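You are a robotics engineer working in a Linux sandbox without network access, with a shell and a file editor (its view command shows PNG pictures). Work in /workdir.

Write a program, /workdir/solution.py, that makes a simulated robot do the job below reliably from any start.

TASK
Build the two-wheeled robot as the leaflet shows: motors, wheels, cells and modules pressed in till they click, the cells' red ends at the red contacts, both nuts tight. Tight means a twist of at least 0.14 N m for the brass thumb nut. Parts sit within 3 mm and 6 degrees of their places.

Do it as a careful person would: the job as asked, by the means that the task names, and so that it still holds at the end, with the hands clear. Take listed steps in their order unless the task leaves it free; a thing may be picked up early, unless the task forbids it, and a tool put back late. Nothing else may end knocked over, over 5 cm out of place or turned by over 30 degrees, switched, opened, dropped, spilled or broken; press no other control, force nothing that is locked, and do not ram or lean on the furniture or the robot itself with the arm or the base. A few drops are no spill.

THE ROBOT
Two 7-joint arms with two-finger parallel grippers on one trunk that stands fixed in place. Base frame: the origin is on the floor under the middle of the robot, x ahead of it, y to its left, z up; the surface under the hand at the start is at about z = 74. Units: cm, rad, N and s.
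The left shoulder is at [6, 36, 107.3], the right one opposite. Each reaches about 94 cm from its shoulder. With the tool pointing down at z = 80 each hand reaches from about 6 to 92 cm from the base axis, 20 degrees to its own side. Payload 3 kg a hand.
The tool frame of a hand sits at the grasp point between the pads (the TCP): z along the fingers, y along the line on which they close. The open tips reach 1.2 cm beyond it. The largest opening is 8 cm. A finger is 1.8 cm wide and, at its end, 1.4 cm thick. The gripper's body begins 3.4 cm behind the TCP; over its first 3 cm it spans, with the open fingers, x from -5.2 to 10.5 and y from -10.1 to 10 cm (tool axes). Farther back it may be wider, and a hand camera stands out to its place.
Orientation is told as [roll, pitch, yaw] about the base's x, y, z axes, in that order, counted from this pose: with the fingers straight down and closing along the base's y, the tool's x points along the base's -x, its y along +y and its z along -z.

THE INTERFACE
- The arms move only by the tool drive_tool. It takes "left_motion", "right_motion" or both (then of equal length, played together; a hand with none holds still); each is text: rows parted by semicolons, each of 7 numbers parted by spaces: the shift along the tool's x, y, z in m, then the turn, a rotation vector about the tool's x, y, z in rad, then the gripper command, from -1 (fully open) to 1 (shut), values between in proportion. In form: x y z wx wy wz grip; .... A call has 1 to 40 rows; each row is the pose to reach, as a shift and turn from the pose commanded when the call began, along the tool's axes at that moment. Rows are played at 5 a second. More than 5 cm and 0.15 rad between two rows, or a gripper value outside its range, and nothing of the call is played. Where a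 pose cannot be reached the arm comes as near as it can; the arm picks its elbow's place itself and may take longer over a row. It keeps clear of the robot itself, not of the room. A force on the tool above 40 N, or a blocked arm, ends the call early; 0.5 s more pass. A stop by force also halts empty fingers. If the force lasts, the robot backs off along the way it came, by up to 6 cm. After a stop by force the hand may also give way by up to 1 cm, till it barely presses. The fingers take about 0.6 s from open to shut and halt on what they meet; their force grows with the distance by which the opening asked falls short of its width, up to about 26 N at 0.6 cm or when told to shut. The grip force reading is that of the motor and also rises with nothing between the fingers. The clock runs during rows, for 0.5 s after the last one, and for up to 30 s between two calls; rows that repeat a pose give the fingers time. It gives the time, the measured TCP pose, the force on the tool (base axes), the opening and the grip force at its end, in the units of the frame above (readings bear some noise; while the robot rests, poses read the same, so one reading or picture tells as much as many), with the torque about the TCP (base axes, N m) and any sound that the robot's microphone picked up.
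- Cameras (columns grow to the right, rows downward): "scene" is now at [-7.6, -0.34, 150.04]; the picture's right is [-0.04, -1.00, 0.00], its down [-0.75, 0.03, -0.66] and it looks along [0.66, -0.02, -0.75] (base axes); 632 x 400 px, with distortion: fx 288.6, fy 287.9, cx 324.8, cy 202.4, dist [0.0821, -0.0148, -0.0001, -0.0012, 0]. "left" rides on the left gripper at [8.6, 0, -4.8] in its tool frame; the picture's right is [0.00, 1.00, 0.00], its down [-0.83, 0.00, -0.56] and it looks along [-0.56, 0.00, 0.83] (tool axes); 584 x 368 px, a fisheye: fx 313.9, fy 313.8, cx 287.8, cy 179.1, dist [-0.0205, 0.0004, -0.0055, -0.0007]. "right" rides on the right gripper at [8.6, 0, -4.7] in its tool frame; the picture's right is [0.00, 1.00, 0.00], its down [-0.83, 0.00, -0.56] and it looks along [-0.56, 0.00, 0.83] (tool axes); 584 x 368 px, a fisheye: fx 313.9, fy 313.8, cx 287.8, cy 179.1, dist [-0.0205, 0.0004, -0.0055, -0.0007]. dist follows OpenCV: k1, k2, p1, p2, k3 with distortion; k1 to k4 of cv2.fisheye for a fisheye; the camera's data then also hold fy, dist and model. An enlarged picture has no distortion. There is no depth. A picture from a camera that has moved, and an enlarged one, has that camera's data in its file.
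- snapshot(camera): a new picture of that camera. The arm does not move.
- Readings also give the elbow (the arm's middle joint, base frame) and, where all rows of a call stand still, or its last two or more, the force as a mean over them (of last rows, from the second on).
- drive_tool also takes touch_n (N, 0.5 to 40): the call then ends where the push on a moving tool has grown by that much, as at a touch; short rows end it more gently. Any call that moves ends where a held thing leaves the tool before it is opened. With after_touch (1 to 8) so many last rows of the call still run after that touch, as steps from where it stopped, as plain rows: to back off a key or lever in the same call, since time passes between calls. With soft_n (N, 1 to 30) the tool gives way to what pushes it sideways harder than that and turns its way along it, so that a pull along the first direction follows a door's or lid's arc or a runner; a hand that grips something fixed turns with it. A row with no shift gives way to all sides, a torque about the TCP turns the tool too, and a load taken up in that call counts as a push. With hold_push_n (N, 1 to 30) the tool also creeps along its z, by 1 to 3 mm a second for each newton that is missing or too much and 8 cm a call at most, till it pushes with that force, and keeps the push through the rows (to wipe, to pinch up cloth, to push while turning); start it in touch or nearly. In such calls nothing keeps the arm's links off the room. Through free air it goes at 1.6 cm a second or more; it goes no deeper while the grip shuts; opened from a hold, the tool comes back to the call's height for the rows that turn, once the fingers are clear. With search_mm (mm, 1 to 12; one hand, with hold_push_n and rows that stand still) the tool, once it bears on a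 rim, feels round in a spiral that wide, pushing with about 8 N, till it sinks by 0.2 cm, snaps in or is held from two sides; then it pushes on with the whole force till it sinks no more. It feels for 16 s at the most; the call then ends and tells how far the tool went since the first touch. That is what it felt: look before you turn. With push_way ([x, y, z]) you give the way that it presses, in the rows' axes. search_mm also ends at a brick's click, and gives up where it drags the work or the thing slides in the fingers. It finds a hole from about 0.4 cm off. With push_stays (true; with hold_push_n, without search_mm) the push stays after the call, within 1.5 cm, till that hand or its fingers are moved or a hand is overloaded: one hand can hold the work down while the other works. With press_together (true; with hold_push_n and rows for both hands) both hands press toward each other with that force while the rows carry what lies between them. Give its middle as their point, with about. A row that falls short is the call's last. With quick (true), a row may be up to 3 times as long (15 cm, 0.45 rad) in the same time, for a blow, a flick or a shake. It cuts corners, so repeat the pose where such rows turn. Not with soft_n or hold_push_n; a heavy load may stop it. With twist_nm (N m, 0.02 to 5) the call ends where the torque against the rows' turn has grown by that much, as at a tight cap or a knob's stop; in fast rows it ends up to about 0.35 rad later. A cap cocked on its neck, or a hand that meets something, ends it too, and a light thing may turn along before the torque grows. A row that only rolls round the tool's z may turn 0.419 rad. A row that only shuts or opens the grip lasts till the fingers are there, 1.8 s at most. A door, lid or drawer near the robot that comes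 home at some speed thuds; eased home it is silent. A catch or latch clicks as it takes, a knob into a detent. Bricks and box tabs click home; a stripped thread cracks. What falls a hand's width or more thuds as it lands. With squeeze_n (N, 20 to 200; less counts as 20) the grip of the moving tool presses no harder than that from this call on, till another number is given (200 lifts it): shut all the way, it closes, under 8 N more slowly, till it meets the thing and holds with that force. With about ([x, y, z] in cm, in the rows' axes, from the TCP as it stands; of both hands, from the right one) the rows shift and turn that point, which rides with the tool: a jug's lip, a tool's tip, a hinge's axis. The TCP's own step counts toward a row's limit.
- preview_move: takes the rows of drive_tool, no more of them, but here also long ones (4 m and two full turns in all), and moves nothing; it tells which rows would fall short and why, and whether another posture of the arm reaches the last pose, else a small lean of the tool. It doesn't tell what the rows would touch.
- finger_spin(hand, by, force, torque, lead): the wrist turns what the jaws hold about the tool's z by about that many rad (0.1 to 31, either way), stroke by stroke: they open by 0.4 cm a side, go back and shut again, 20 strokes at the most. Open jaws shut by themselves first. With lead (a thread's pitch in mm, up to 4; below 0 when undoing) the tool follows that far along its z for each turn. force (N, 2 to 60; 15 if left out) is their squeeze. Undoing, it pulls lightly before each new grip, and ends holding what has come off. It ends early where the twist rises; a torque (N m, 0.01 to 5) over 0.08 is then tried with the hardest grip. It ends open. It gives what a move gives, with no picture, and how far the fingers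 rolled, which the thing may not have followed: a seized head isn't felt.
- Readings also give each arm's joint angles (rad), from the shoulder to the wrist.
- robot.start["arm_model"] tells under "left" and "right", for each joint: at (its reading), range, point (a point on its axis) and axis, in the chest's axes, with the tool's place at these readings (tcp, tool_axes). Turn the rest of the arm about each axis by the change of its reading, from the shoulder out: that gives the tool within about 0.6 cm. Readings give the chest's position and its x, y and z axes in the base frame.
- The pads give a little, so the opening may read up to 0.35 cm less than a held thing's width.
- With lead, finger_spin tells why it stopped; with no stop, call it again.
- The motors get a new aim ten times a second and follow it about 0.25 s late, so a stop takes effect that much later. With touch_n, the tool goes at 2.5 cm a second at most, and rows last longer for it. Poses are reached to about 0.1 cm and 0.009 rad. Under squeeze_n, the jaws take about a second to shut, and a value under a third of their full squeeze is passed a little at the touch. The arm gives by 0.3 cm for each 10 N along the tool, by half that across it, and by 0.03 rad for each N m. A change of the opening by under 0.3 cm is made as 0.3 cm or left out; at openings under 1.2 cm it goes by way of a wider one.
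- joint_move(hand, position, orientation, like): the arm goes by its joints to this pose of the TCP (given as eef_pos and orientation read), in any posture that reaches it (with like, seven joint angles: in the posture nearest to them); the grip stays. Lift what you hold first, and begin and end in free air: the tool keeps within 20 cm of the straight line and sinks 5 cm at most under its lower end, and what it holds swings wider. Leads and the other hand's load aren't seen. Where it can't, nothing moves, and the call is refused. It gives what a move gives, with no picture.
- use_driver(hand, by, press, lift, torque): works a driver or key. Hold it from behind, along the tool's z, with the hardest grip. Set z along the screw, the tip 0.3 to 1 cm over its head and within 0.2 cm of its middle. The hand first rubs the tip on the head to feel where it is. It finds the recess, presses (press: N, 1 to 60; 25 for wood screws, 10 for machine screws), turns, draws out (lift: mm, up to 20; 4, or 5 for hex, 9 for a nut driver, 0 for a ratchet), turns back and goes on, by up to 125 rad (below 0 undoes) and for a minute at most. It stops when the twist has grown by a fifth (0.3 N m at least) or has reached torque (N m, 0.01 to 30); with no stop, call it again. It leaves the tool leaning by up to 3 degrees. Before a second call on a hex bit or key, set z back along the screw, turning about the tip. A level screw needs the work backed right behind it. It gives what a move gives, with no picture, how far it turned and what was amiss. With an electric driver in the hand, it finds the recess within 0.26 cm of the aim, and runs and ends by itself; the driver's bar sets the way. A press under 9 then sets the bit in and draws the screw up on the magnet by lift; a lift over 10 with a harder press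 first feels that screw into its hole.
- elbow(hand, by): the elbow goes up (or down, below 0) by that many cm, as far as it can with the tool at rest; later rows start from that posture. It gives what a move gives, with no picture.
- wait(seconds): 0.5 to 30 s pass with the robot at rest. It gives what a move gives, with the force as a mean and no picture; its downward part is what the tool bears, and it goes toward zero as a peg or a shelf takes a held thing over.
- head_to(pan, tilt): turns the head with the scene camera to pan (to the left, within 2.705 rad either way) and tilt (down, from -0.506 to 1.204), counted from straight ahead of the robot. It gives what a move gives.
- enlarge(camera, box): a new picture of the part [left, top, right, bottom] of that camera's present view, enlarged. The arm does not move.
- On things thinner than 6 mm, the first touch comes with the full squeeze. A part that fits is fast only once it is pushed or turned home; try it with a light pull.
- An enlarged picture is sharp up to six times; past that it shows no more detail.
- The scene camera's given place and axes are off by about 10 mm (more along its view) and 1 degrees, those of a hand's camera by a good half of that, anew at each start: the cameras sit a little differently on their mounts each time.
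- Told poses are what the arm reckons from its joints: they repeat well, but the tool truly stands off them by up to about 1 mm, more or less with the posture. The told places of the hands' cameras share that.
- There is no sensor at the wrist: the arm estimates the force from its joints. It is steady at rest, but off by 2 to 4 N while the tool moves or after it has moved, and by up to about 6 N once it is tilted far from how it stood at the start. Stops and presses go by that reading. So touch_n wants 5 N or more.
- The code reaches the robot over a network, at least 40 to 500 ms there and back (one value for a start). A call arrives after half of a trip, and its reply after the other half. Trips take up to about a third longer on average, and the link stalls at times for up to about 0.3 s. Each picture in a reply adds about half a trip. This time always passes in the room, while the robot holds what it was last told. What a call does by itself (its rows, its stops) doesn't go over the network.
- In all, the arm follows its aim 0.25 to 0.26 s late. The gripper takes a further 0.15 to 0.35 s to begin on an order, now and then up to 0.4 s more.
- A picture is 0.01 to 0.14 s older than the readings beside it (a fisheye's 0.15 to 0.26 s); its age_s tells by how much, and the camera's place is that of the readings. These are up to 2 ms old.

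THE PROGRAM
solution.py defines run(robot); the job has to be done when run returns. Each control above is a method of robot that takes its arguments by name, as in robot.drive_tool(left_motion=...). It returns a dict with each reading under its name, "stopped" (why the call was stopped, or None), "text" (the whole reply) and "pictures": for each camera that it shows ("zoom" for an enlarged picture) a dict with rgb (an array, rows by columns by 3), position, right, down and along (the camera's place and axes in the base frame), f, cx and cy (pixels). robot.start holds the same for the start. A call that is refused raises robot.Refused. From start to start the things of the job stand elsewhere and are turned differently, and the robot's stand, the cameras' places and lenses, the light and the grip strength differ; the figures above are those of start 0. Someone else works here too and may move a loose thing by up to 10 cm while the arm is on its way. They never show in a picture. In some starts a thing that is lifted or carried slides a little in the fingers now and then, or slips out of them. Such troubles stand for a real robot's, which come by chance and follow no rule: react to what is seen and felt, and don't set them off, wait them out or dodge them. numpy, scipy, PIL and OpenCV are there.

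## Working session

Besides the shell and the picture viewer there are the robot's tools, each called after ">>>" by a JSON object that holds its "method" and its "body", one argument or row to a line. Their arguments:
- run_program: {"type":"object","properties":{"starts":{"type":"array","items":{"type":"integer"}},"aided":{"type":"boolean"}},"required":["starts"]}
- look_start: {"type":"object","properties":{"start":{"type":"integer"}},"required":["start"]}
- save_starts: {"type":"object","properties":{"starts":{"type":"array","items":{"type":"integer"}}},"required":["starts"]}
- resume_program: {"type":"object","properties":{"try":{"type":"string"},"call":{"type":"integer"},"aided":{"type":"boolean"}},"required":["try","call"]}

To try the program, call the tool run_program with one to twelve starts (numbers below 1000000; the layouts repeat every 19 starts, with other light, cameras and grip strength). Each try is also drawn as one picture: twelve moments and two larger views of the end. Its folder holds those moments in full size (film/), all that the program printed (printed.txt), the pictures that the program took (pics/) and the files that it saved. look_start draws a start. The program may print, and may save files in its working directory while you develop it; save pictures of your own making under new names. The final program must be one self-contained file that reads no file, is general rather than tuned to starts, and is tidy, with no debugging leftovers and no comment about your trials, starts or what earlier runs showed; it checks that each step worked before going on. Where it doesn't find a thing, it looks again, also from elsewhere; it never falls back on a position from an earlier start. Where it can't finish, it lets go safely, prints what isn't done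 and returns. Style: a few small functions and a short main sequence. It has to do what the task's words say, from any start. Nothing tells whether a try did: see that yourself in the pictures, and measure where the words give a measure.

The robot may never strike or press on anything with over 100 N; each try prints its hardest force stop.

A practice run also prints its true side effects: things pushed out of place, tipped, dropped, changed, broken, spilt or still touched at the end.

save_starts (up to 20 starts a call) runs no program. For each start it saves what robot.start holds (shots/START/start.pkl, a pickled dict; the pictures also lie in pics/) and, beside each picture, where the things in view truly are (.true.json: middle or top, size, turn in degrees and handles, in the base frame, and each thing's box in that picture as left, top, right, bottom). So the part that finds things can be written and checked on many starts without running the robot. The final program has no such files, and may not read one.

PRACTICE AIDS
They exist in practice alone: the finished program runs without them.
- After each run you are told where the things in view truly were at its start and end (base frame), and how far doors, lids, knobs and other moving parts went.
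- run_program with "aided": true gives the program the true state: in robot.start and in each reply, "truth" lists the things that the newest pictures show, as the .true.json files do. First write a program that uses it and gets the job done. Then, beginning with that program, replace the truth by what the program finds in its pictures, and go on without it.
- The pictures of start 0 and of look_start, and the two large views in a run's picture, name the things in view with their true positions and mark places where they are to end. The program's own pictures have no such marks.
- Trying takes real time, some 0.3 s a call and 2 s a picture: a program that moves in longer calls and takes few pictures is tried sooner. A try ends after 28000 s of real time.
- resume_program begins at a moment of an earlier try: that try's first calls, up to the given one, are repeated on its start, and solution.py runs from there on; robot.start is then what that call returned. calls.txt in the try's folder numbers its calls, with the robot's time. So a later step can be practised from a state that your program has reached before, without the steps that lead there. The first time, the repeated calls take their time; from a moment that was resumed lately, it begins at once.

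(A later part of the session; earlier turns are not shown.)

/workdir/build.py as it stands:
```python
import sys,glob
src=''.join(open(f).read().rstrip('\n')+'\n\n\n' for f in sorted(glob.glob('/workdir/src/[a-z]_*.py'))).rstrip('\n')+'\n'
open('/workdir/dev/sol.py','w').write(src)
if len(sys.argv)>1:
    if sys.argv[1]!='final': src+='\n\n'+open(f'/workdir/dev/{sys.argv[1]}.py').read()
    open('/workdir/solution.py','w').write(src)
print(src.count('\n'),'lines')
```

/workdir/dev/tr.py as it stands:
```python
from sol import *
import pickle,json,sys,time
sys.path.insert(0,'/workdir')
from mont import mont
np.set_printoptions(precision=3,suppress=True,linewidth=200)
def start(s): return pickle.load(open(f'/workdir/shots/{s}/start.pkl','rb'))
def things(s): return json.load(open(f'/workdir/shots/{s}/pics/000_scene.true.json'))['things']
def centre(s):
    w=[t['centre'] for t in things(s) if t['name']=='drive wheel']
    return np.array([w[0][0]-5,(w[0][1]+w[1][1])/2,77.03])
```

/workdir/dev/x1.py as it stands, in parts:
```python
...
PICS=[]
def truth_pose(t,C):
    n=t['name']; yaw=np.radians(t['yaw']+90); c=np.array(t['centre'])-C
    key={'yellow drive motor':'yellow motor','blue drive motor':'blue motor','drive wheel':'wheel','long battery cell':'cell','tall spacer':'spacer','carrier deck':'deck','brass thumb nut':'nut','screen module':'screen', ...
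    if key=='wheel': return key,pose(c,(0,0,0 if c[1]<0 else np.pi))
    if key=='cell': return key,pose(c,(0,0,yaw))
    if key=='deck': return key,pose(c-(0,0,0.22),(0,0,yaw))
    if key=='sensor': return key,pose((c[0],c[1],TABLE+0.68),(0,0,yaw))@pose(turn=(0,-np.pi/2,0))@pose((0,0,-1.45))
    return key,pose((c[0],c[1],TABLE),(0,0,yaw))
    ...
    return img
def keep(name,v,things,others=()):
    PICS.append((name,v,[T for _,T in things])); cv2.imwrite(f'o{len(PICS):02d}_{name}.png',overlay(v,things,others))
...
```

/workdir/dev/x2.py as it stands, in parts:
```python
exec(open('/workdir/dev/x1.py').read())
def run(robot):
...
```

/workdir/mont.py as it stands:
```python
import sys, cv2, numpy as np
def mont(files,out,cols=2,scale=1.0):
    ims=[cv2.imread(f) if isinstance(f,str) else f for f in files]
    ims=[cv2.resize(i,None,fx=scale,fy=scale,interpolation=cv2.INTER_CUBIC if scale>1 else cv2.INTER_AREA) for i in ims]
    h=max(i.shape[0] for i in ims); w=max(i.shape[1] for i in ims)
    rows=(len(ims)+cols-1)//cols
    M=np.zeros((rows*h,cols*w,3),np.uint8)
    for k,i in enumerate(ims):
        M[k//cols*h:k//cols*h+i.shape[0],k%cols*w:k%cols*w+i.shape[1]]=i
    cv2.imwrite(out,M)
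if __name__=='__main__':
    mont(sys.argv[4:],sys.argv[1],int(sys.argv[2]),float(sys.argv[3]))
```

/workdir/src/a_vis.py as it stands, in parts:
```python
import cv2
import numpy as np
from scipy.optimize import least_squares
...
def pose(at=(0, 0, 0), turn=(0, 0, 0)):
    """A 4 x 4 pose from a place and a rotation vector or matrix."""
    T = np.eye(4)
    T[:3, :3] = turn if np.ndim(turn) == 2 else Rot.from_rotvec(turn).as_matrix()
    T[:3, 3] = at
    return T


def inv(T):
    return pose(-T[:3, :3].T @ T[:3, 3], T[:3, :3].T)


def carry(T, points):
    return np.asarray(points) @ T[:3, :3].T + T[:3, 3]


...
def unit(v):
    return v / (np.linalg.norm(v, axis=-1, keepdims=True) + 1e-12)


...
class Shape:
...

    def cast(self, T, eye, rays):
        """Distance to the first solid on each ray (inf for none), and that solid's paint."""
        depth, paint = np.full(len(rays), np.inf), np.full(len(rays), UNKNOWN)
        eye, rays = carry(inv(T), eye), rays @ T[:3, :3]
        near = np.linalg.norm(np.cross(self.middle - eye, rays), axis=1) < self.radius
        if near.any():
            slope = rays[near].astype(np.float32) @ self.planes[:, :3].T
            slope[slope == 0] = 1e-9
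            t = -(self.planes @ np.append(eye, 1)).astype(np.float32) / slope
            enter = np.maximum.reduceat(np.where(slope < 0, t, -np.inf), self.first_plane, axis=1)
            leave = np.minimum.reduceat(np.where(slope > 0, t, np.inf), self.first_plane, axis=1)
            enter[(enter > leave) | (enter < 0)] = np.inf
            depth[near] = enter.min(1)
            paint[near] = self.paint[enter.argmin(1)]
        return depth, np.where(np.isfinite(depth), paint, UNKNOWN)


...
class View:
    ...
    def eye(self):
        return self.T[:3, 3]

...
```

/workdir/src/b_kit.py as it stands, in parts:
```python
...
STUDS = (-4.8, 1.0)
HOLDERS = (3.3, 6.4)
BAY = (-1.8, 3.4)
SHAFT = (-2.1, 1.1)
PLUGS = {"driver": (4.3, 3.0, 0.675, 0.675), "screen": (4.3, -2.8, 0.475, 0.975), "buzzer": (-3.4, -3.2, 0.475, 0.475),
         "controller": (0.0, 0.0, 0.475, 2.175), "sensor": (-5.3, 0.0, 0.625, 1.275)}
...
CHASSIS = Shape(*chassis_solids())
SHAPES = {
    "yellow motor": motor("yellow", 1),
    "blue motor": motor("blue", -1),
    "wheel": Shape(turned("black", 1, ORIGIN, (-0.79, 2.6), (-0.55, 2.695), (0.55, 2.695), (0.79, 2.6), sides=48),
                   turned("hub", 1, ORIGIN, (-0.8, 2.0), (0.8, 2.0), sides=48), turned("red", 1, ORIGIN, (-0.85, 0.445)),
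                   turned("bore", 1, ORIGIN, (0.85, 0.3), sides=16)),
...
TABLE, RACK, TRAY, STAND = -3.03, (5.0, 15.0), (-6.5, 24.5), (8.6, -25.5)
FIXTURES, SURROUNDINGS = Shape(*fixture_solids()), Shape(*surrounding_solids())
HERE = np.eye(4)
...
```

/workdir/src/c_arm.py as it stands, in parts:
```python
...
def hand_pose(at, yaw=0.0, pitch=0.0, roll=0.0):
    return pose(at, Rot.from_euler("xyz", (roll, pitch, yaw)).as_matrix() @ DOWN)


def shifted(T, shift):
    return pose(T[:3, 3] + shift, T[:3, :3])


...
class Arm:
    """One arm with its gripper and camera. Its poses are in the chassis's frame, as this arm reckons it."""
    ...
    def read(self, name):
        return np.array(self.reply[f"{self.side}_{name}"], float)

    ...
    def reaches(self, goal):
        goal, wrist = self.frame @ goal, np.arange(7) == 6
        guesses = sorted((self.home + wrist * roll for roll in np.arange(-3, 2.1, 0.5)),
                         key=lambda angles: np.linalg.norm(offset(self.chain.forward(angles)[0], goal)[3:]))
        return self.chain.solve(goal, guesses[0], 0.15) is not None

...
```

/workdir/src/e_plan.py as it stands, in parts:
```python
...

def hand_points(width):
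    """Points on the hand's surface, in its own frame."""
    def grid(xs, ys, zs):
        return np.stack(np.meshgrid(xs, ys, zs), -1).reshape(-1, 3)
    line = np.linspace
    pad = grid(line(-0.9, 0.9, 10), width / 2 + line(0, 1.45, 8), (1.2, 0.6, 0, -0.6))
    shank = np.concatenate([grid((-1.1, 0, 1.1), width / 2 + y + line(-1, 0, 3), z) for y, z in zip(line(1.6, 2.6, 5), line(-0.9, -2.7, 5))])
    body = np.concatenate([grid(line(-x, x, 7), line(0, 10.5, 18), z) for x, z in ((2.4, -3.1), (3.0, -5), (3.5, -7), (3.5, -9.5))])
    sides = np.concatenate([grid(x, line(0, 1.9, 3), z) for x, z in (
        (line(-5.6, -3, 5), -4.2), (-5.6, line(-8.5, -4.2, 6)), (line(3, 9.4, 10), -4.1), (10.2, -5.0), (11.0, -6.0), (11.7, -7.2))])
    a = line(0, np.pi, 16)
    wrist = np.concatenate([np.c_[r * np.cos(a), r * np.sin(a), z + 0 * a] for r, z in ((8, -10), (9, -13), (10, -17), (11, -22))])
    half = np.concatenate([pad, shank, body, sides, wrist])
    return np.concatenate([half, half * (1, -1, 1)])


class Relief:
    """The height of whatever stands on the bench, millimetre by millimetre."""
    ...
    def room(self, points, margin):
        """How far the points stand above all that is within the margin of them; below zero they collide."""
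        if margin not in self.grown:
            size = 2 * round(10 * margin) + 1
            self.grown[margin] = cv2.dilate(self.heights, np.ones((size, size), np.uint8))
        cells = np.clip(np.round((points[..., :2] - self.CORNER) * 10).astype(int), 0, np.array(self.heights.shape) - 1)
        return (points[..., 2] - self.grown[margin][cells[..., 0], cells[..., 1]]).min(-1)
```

```bash
cd /workdir; grep -v "joints allow a turn about the tool's z of: [^/]*$" runs/007_start0/printed.txt | cut -c1-330 | head -70; python mont.py v/a.png 4 0.65 runs/007_start0/o*.png; ls runs/007_start0
```

```text
cal [ 0.101 -0.062 -0.826] 0.78 [182.601 179.597 176.961]
cal [ 0.333  0.2   -0.816] 0.8 [181.424 178.267 176.245]
cal [ 0.13   0.229 -0.824] 0.79 [155.016 153.291 149.053]
cal [ 0.041 -0.292 -0.827] 0.79 [185.476 180.585 177.452]
mount [ 0.206  0.24  -0.708] [-0.077 -0.122 -0.183] frame [66.512  4.039 76.94 ] 0.034790584506563124 0.535526302413607
cal [ 0.333 -0.045 -1.203] 0.77 [174.3   170.556 166.823]
cal [ 0.381 -0.707 -1.019] 0.78 [197.547 189.594 187.014]
cal [-0.318 -0.525 -1.138] 0.77 [192.563 181.888 176.961]
cal [ 0.374  0.53  -1.088] 0.78 [182.859 176.559 173.663]
mount [ 0.173  0.273 -1.44 ] [-0.01  -0.239 -0.128] frame [66.386  4.011 77.227] 0.19658360116835363 0.5149543531240459
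yellow motor found [ 0.155  0.009 -0.077  0.096  0.242  0.411] 0.67
at grasp miss [ 0.07   0.04   0.028  0.219 -0.132 -0.012] F [-0.8 -2.5  1.4] Tq [ 0.39 -0.06 -0.06] w 3.07 0.0
gripped miss [ 0.059  0.01   0.028  0.107 -0.109 -0.012] F [-0.7 -2.4  1.5] Tq [ 0.36 -0.05 -0.06] w 1.82 26.1
lifted miss [-0.051  0.01  -0.042  0.107 -0.109 -0.012] F [-0.5 -1.6 -1.7] Tq [ 0.23 -0.02 -0.14] w 1.82 26.0
hover miss [ 0.015 -0.027  0.025  0.044 -0.2   -0.241] F [-0.7 -2.1 -0.7] Tq [ 0.23 -0.07 -0.03] w 1.82 25.5
 held [ 0.008 -0.028 -0.002  0.004  0.426  0.019] 0.5 target [ 0.038 -0.017  0.004 -0.015  0.048  0.02 ] 0.71 miss [-0.006 -0.037  0.02   0.062  0.178 -0.243]
hover miss [ 0.011 -0.018 -0.039  0.061 -0.107 -0.071] F [ 0.1 -2.7  0.1] Tq [0.3  0.02 0.02] w 1.82 25.9
 held [-0.035  0.005  0.02  -0.025 -0.001  0.013] 0.5 target [ 0.012 -0.011  0.011 -0.004  0.049  0.012] 0.7 miss [ 0.005 -0.018 -0.026  0.025 -0.108 -0.05 ]
above miss [-0.028 -0.049  0.994  0.082 -0.051 -0.05 ] F [ 0.4 -1.1 -1.1] Tq [0.22 0.06 0.02] w 1.82 26.6
   [45 t=68.8] drive_tool {'touch_n': 8} pos [64.27, 7.4, 79.57] F [0.4, -0.1, 0.8] w 1.82 | stopped in row 9 (left hand): the force on the tool changed by as much as was asked; the commanded pose now lies on the row's line, as far along as the tool got | left joints allow a turn about the tool's z of: [4.712, -2.094] / stopped 
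touch miss [ 0.012 -0.069  0.124 -0.26   0.234 -0.052] F [ 0.4 -0.1  0.8] Tq [0.1  0.08 0.12] w 1.82 26.9
press miss [ 0.022 -0.069  0.114 -0.26   0.234 -0.052] F [0.5 0.1 3.2] Tq [0.1  0.1  0.12] w 1.82 26.0
press miss [ 0.052 -0.069  0.104 -0.26   0.177 -0.052] F [-1.   1.   7.1] Tq [0.12 0.11 0.13] w 1.82 25.7
press miss [ 0.042 -0.069  0.104 -0.26   0.063 -0.052] F [0.  1.2 8.5] Tq [0.12 0.09 0.13] w 1.82 25.9
press miss [ 0.052 -0.069  0.084 -0.26  -0.051 -0.053] F [-1.5  2.  12.5] Tq [0.15 0.11 0.14] w 1.82 25.3
open miss [ 0.112 -0.069  0.104 -0.26  -0.051 -0.053] F [ 0.3 -0.9  1.3] Tq [0.18 0.04 0.11] w 2.81 0.1
 check yellow motor [-0.049 -0.029  0.167 -0.556  1.186  0.415] 0.62 0.69
blue motor found [ 0.082  0.045 -0.162 -0.199  0.04  -0.376] 0.66
at grasp miss [-0.03  -0.028  0.02   0.221  0.071 -0.161] F [-2.5  3.8 -0.6] Tq [-0.42 -0.33 -0.22] w 3.07 0.1
gripped miss [-0.02  -0.118  0.     0.221  0.071 -0.161] F [-2.2  3.6 -0.6] Tq [-0.4  -0.27 -0.18] w 1.85 26.1
lifted miss [ 0.05   0.022 -0.04  -0.304  0.061 -0.161] F [-0.5  1.   0.4] Tq [-0.17  0.08 -0.1 ] w 1.85 25.4
hover miss [ 0.03  -0.052 -0.04  -0.17   0.204 -0.045] F [-0.8  2.3  0.5] Tq [-0.27 -0.26 -0.1 ] w 1.85 26.2
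 held [ 0.013  0.041  0.1    0.091  0.446 -0.136] 0.61 target [ 0.002 -0.036  0.075  0.04  -0.075  0.041] 0.73 miss [ 0.032  0.02  -0.012 -0.118  0.725 -0.221]
hover miss [-0.011  0.016 -0.016  0.051 -0.073  0.065] F [0.5 2.  0. ] Tq [-0.31 -0.2  -0.08] w 1.85 26.1
 held [ 0.015 -0.001 -0.043  0.107 -0.008  0.051] 0.62 target [ 0.022 -0.06   0.017  0.038 -0.047  0.043] 0.73 miss [-0.014  0.041 -0.001  0.16  -0.109  0.113]
hover miss [-0.028  0.074  0.018  0.047  0.176 -0.287] F [-0.6  2.6  0.5] Tq [-0.14 -0.25 -0.08] w 1.85 26.4
 held [ 0.021 -0.027  0.012 -0.09   0.035  0.007] 0.62 target [ 0.005 -0.06  -0.01   0.035 -0.025  0.052] 0.73 miss [ 0.003  0.047  0.055 -0.041  0.188 -0.29 ]
above miss [-0.061  0.03   1.006 -0.041 -0.325  0.166] F [ 0.3  2.6 -0.1] Tq [-0.31  0.01  0.05] w 1.85 26.0
   [83 t=114.9] drive_tool {'touch_n': 8} pos [64.27, 0.61, 79.18] F [-1.4, 1.0, 1.5] w 1.85 | stopped in row 10 (right hand): the force on the tool changed by as much as was asked; the commanded pose now lies on the row's line, as far along as the tool got | right joints allow a turn about the tool's z of: [1.92, -4.712] / stop
touch miss [ 0.049  0.02   0.106 -0.041  0.017 -0.119] F [-1.4  1.   1.5] Tq [-0.19 -0.12 -0.01] w 1.85 25.9
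   [84 t=117.9] drive_tool {'hold_push_n': 28} pos [64.25, 0.6, 79.07] F [-13.4, -6.1, 27.5] w 1.85 | None | right joints allow a turn about the tool's z of: [1.92, -4.712] / heard: snap
pushed miss [ 0.029  0.01  -0.004  0.072 -0.154 -0.118] F [-13.4  -6.1  27.5] Tq [-0.28 -0.12  0.02] w 1.85 26.4
open miss [ 0.029  0.03  -0.004 -0.041  0.017 -0.119] F [-3.1  1.7  2.1] Tq [-0.2  -0.26  0.04] w 2.83 0.2
 check blue motor [ 0.003  0.002 -0.015 -0.033  1.026 -0.032] 0.65 0.77
Traceback (most recent call last):
  File "solution.py", line 633, in run
    pickle.dump(PICS,open('pics.pkl','wb')); print('calls',robot.n)
    ~~~~~~~~~~~^^^^^^^^^^^^^^^^^^^^^^^^^^^^
_pickle.PicklingError: Can't pickle <class '<run_path>.View'>: import of module '<run_path>' failed
calls.txt
film
film.png
o01_yellow motor_pick.png
o02_yellow motor_hover.png
o03_yellow motor_hover.png
o04_yellow motor_check.png
o05_blue motor_pick.png
o06_blue motor_hover.png
o07_blue motor_hover.png
o08_blue motor_hover.png
o09_blue motor_check.png
pics
pics.pkl
printed.txt
solution.py
```

View /workdir/v/a.png

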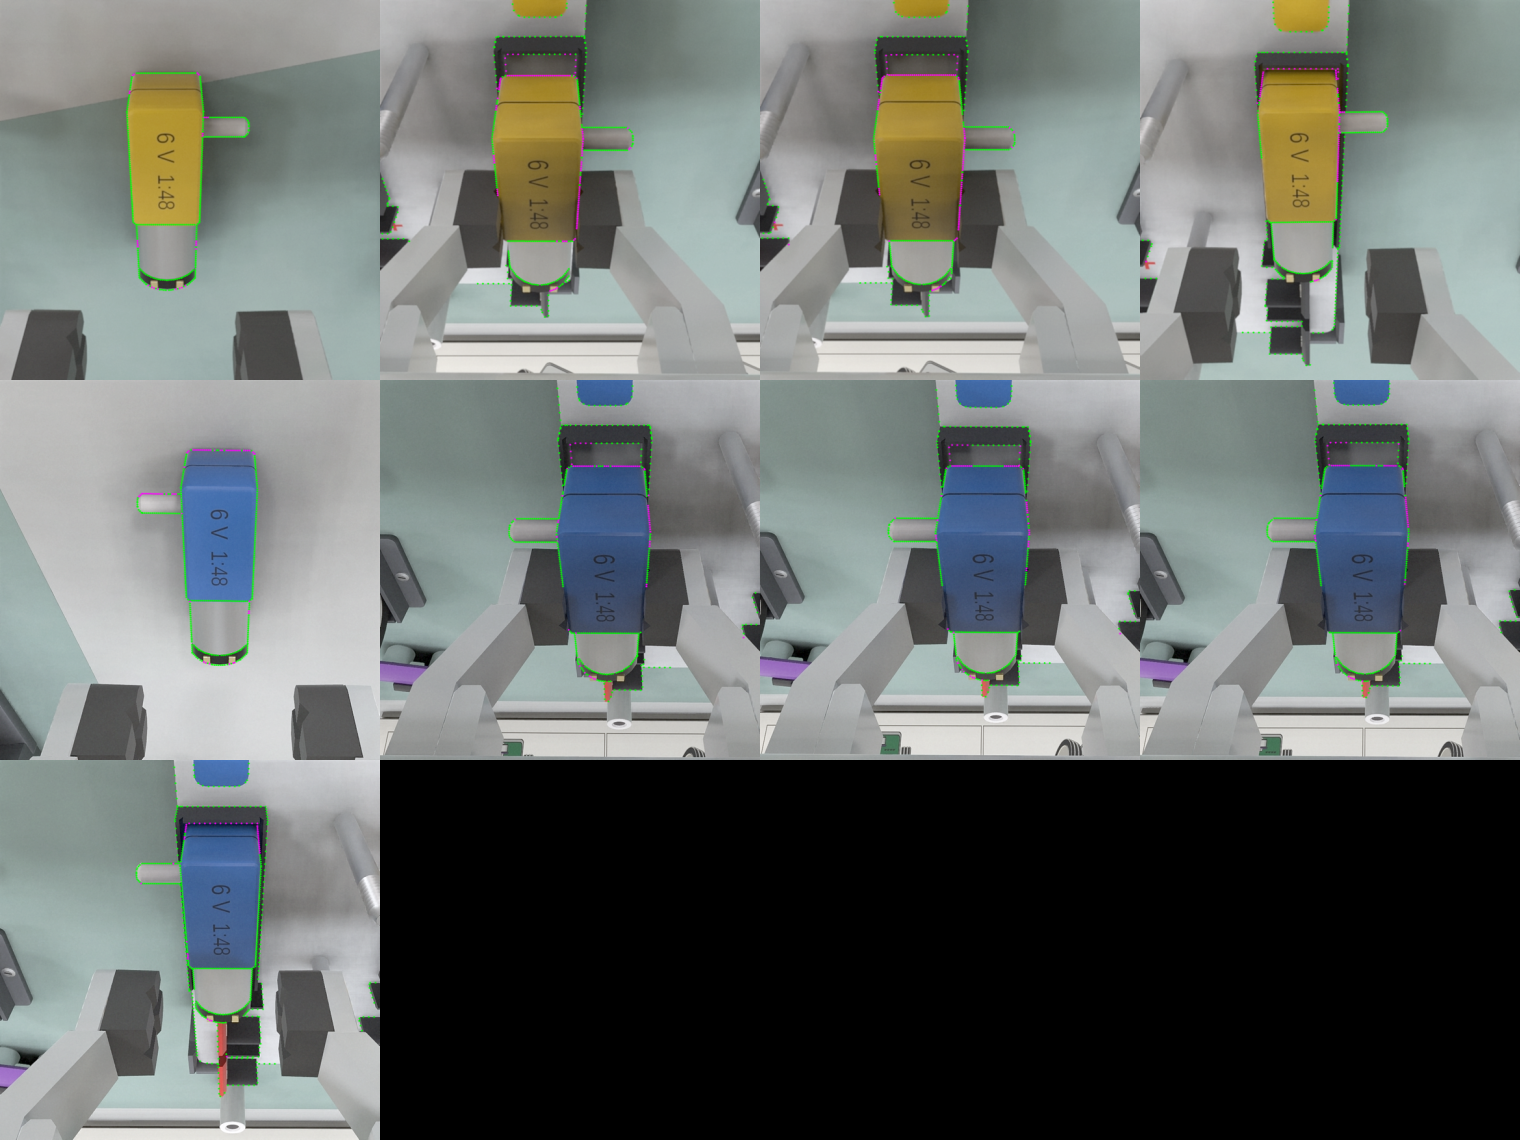

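```bash
cd /workdir && cat >> src/e_plan.py <<'E'


# ---------------------------------------------------------------- choosing a grasp

# Where each kind may be pinched: point, direction of the jaws (degrees from y), width, depths on the pads, cost.
MOTOR_PINCHES = [((-0.4, 0, 1.6), 0, 1.9, (0.5, 0.8), 0), ((0, 0, 1.5), 90, 6.5, (0.5, 0.8), 2)]
PINCHES = {
    "yellow motor": MOTOR_PINCHES,
    "blue motor": MOTOR_PINCHES,
    "wheel": [((0, -0.3, 0), 90, 5.39, (0.65, 0.85), 0)],
    "cell": [((0, 0, 0.4), 0, 6.5, (0.8, 0.95), 0), ((0, 0, 0), 90, 1.82, (0.5, 0.8), 1)],
    "spacer": [((0, 0, 2.3), 0, 1.4, (0.5, 0.8), 0)],
    "deck": [((0, 0, 0.45), 90, 1.42, (0.9,), 0), ((0, 0, 0.45), 0, 4.82, (0.9,), 0.5)],
    "nut": [((0, 0, 1.2), 0, 2.2, (0.9,), 0)],
    "screen": [((0, 0, 0.88), turn, 2.7, (0.6, 0.8), 0) for turn in (0, 90)],
    "driver": [((0, 0, 0.88), 0, 2.2, (0.6, 0.8), 0), ((0, 0, 0.88), 90, 2.4, (0.6, 0.8), 0)],
    "buzzer": [((0, 0, 1.3), turn, 1.8, (0.6, 0.85), 0) for turn in range(0, 180, 30)],
    "sensor": [((0.47, 0, z), 0, 4.5, (0.3, 0.6, 0.9), 0) for z in (1.9, 2.4)] + [((-0.05, 0, 2.2), 90, 1.2, (0.6, 0.85), 1)],
    "controller": [((0, 0, 0.88), 0, 5.6, (0.6, 0.8), 0), ((0, 0, 0.88), 90, 2.8, (0.6, 0.8), 0)],
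}
ROUND_ABOUT = {"wheel": 1, "cell": 1, "spacer": 2, "nut": 2}
LEANS = np.radians([0, 10, 20, 30, 40, 50, 60, 75, 90, 105, 120, 130, 140, 150, 160, 170, 180])
Grasp = namedtuple("Grasp", "pose width cost")
Plan = namedtuple("Plan", "cost arm part grasp pick gap put direct")


@lru_cache(None)
def grasps(kind):
    """Hand poses in the part's frame at which only the pads meet it."""
    shape, found = SHAPES[kind], []
    for point, turn, width, depths, cost in PINCHES[kind]:
        hand = hand_points(width + 0.4)
        for yaw, lean, depth in product(np.radians([turn, turn + 180]), np.r_[LEANS, -LEANS[1:-1]], depths):
            G = hand_pose(point, yaw, lean) @ pose((0, 0, -depth))
            if not shape.holds(carry(G, hand), 0.08):
                found.append(Grasp(G, width, cost + depth - depths[0]))
    return found


def same_poses(kind, T):
    """All poses in which a part looks and sits as it does at T."""
    if kind not in ROUND_ABOUT:
        return T[None]
    return np.array([T @ pose(turn=np.eye(3)[ROUND_ABOUT[kind]] * angle) for angle in np.radians(np.arange(0, 360, 15))])


def hand_choices(relief, poses, grasp, gaps, clear):
    """The clear hand poses for a grasp on any of the part's poses, cheapest first, each with its cost and finger gap."""
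    hands = poses @ grasp.pose
    hands = hands[(hands[:, 2, 2] < -0.45) & (np.abs(hands[:, 2, 1]) < 0.3)]
    choices = []
    for rank, gap in enumerate(gaps if len(hands) else ()):
        points = hand_points(min(grasp.width + 2 * gap, 8)) @ hands[:, :3, :3].transpose(0, 2, 1) + hands[:, None, :3, 3]
        rooms = np.array([relief.room(points, margin) for margin in (0.1, 0.3, 0.7)]) > clear
        costs = rank + 0.7 * (~rooms).sum(0) + 4 * np.arccos(-hands[:, 2, 2].clip(-1, 1)) + 0.1 * hands[:, 0, 0]
        choices += [(cost, T, gap) for cost, T in zip(costs[rooms[0]], hands[rooms[0]])]
    return sorted(choices, key=lambda choice: choice[0])


def first_reached(arm, choices):
    for cost, T, gap in choices[:16]:
        outward = 1.5 * unit(T[:3, 3] - carry(inv(arm.frame), arm.chain.points[0]))
        if arm.reaches(shifted(T, outward + (0, 0, 3))):
            return cost, T, gap
    return None


def best_plan(bench, parts, places, direct, arms):
    """The cheapest way to take one of the parts and set it at one of the places, or None."""
    offers = []
    for part in parts:
        relief, poses = Relief(bench.things(but=part)), same_poses(part.kind, part.pose)
        for grasp in grasps(part.kind):
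            picks = hand_choices(relief, poses, grasp, (0.6, 0.3), 0.2)
            puts = picks and hand_choices(relief, places, grasp, (0.25,), 0.1)
            for arm in arms if puts else ():
                base = grasp.cost + part.failures[arm.side] + 0.5 * (arm is not bench.working) - 0.03 * arm.sign * (part.pose[1, 3] + places[0, 1, 3])
                offers.append((base + picks[0][0] + puts[0][0], base, arm, part, grasp, picks, puts))
    best = None
    for least, base, arm, part, grasp, picks, puts in sorted(offers, key=lambda offer: offer[0])[:60]:
        if best and least >= best.cost:
            break
        pick = first_reached(arm, picks)
        put = pick and first_reached(arm, puts)
        if put and not (best and base + pick[0] + put[0] >= best.cost):
            best = Plan(base + pick[0] + put[0], arm, part, grasp, pick[1], pick[2], put[1] @ inv(grasp.pose), direct)
    return best


def resting_places(bench, part):
    """Upright poses on the freest spot of table that both arms reach."""
    relief = Relief(bench.things(but=part))
    free = cv2.distanceTransform((relief.heights < TABLE + 0.1).astype(np.uint8), cv2.DIST_L2, 3)[::10, ::10] / 10
    spots = np.moveaxis(np.indices(free.shape), 0, -1) + Relief.CORNER
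    middle = carry(inv(bench.arms[0].frame), (48, 0, 0))[:2]
    worth = np.minimum(free, part.shape.radius + 9) - 0.3 * np.linalg.norm(spots - middle, axis=-1) - 99 * (spots[..., 0] < -28)
    spot = spots[np.unravel_index(worth.argmax(), worth.shape)]
    return np.array([pose((*spot, TABLE - part.shape.low[2]), (0, 0, yaw)) for yaw in np.radians(np.arange(0, 360, 45))])


def plan_for(bench, parts, goal, arms):
    """Straight to the goal if that can be done, else by way of a free spot where the part is gripped anew."""
    kind = parts[0].kind
    plan = best_plan(bench, parts, same_poses(kind, shifted(goal, (0, 0, LET_GO.get(kind, 0)))), True, arms)
    for part in parts if plan is None or plan.cost > 5 else ():
        relay = best_plan(bench, [part], resting_places(bench, part), False, arms)
        if relay and (plan is None or relay.cost + 4 < plan.cost):
            plan = relay._replace(cost=relay.cost + 4)
    return plan
E
python - <<'E'
s=open('/workdir/src/a_vis.py').read()
s=s.replace("import cv2\n",'"""Builds the two-wheeled robot from its kit, in the order of the leaflet."""\nfrom collections import Counter, namedtuple\nfrom functools import lru_cache\nfrom itertools import product\n\nimport cv2\n',1)
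s=s.replace('''    def cast(self, T, eye, rays):''','''    def holds(self, points, margin):
        """Whether any of the points lies in a solid, or within the margin of it."""
        points = points[np.linalg.norm(points - self.middle, axis=1) < self.radius + margin]
        outside = np.maximum.reduceat(points @ self.planes[:, :3].T + self.planes[:, 3], self.first_plane, axis=1)
        return bool((outside < margin).any())

    def cast(self, T, eye, rays):''')
open('/workdir/src/a_vis.py','w').write(s)
s=open('/workdir/src/e_plan.py').read()
s=s.replace("def hand_points(width):","@lru_cache(None)\ndef hand_points(width):")
open('/workdir/src/e_plan.py','w').write(s)
E
cat >> src/b_kit.py <<'E'


DECK = pose((-1.9, 0, 3.05))
STEPS = [
    ("yellow motor", pose((BAY[0], BAY[1], 0))), ("blue motor", pose((BAY[0], -BAY[1], 0))),
    *(("wheel", pose((BAY[0] + SHAFT[0], side * 5.57, SHAFT[1]), (0, 0, turn))) for side, turn in ((-1, 0), (1, np.pi))),
    *(("cell", pose((x, 0, 0.91))) for x in HOLDERS),
    *(("spacer", pose((x, 0, 0))) for x in STUDS),
    ("deck", DECK),
    *(("nut", pose((x, 0, DECK[2, 3]))) for x in STUDS),
    *((name, DECK @ pose((*PLUGS[name][:2], 0))) for name in ("screen", "driver", "buzzer", "sensor", "controller")),
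]
LET_GO = {"cell": 0.6, "spacer": 0.15, "nut": 0.1}
E
cat > src/d_bench.py <<'E'
# ---------------------------------------------------------------- the bench

class Part:
    def __init__(self, kind, T):
        self.kind, self.shape, self.pose = kind, SHAPES[kind], T
        self.placed, self.failures = False, Counter()

    @property
    def middle(self):
        return carry(self.pose, self.shape.middle)


class Bench:
    """The arms and all that is known of the parts."""

    def __init__(self, robot):
        self.robot, self.arms = robot, [Arm(robot, "left"), Arm(robot, "right")]
        self.parts, self.working = [], None

    def things(self, but=None):
        return [(CHASSIS, HERE), (FIXTURES, HERE), (SURROUNDINGS, HERE)] + [(p.shape, p.pose) for p in self.parts if p is not but]

    def loose(self, kind):
        return [part for part in self.parts if part.kind == kind and not part.placed]
E
python build.py; cd dev; cat >> tr.py <<'E'
src=open('/workdir/dev/x1.py').read(); exec(src[src.index('def truth_pose'):src.index('def keep')])
class Fake:
    def __init__(s,st): s.start=st
def bench_of(s):
    b=Bench(Fake(start(s))); C=centre(s)
    for a in b.arms: a.frame=pose(C)
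    b.parts=[Part(*truth_pose(t,C)) for t in things(s)]
    return b
E
cat > t_plan.py <<'E'
from tr import *
for s in map(int,sys.argv[1:]):
    b=bench_of(s); out=[]; t0=time.time()
    for kind,goal in STEPS:
        if not b.loose(kind): out.append(kind+':unseen'); continue
        for k in range(3):
            p=plan_for(b,b.loose(kind),goal,b.arms)
            if p is None: out.append(kind+':NONE'); b.loose(kind)[0].pose=goal; b.loose(kind)[0].placed=True; break
            b.working=p.arm; put=p.put@p.grasp.pose; le=lambda T:int(round(np.degrees(np.arccos(-T[2,2].clip(-1,1)))))
            out.append(f"{kind[:6]}{'' if p.direct else '~'}:{p.arm.side[0].upper()}{p.cost:.1f}"+(f"({le(p.pick)},{le(put)})" if le(p.pick)+le(put) else ''))
            p.part.pose=goal if p.direct else p.put
            if p.direct: p.part.placed=True; break
    print(s,centre(s)[:2],f'{time.time()-t0:.0f}s',' '.join(out),flush=True)
E
python t_plan.py 0 1 2 3
```

```text
766 lines
0 [66.5  4. ] 15s yellow:L-0.2 blue m:L0.1 wheel:L0.4 wheel:R0.9 cell:L-0.1 cell:L-0.2 spacer:L0.3 spacer~:L7.3(20,20) spacer:L1.0 deck:R0.8 nut:L-0.7 nut:L-0.9 screen:R0.3 driver:R-0.1 buzzer:R-0.3 sensor~:R10.9(30,60) sensor:R0.3 contro:R0.6
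1 [61.5 -1. ] 10s yellow:L0.0 blue m:R0.2 wheel:R0.1 wheel:L0.6 cell:L-0.3 cell:L0.6 spacer:L-0.2 spacer:L0.8 deck:R0.7 nut:L-0.5 nut:L-0.5 screen~:L4.0 screen:L0.8 driver:R0.3 buzzer~:R6.1(10,10) buzzer:R0.1 sensor:NONE contro:R0.1
2 [66.5 -1. ] 13s yellow:L0.0 blue m:R-0.1 wheel:R0.1 wheel:L0.6 cell:L-0.3 cell:L0.1 spacer:L-0.2 spacer~:L4.9(10,10) spacer:L0.7 deck:R0.8 nut:L1.4(10,10) nut:L3.3(30,30) screen:R0.5 driver:R-0.2 buzzer~:R5.5(10,10) buzzer:R0.3 sensor:NONE contro:R0.5
3 [66.5 -6. ] 9s yellow:L0.4 blue m~:R7.0 blue m:R0.0 wheel:R0.1 wheel:L0.6 cell:L-0.4 cell:L1.7 spacer:L-0.5 spacer:L0.2 deck:R0.7 nut:L-0.6 nut:L0.7(10,10) screen:R2.2 driver:R0.1 buzzer:NONE sensor:NONE contro:R0.6
```

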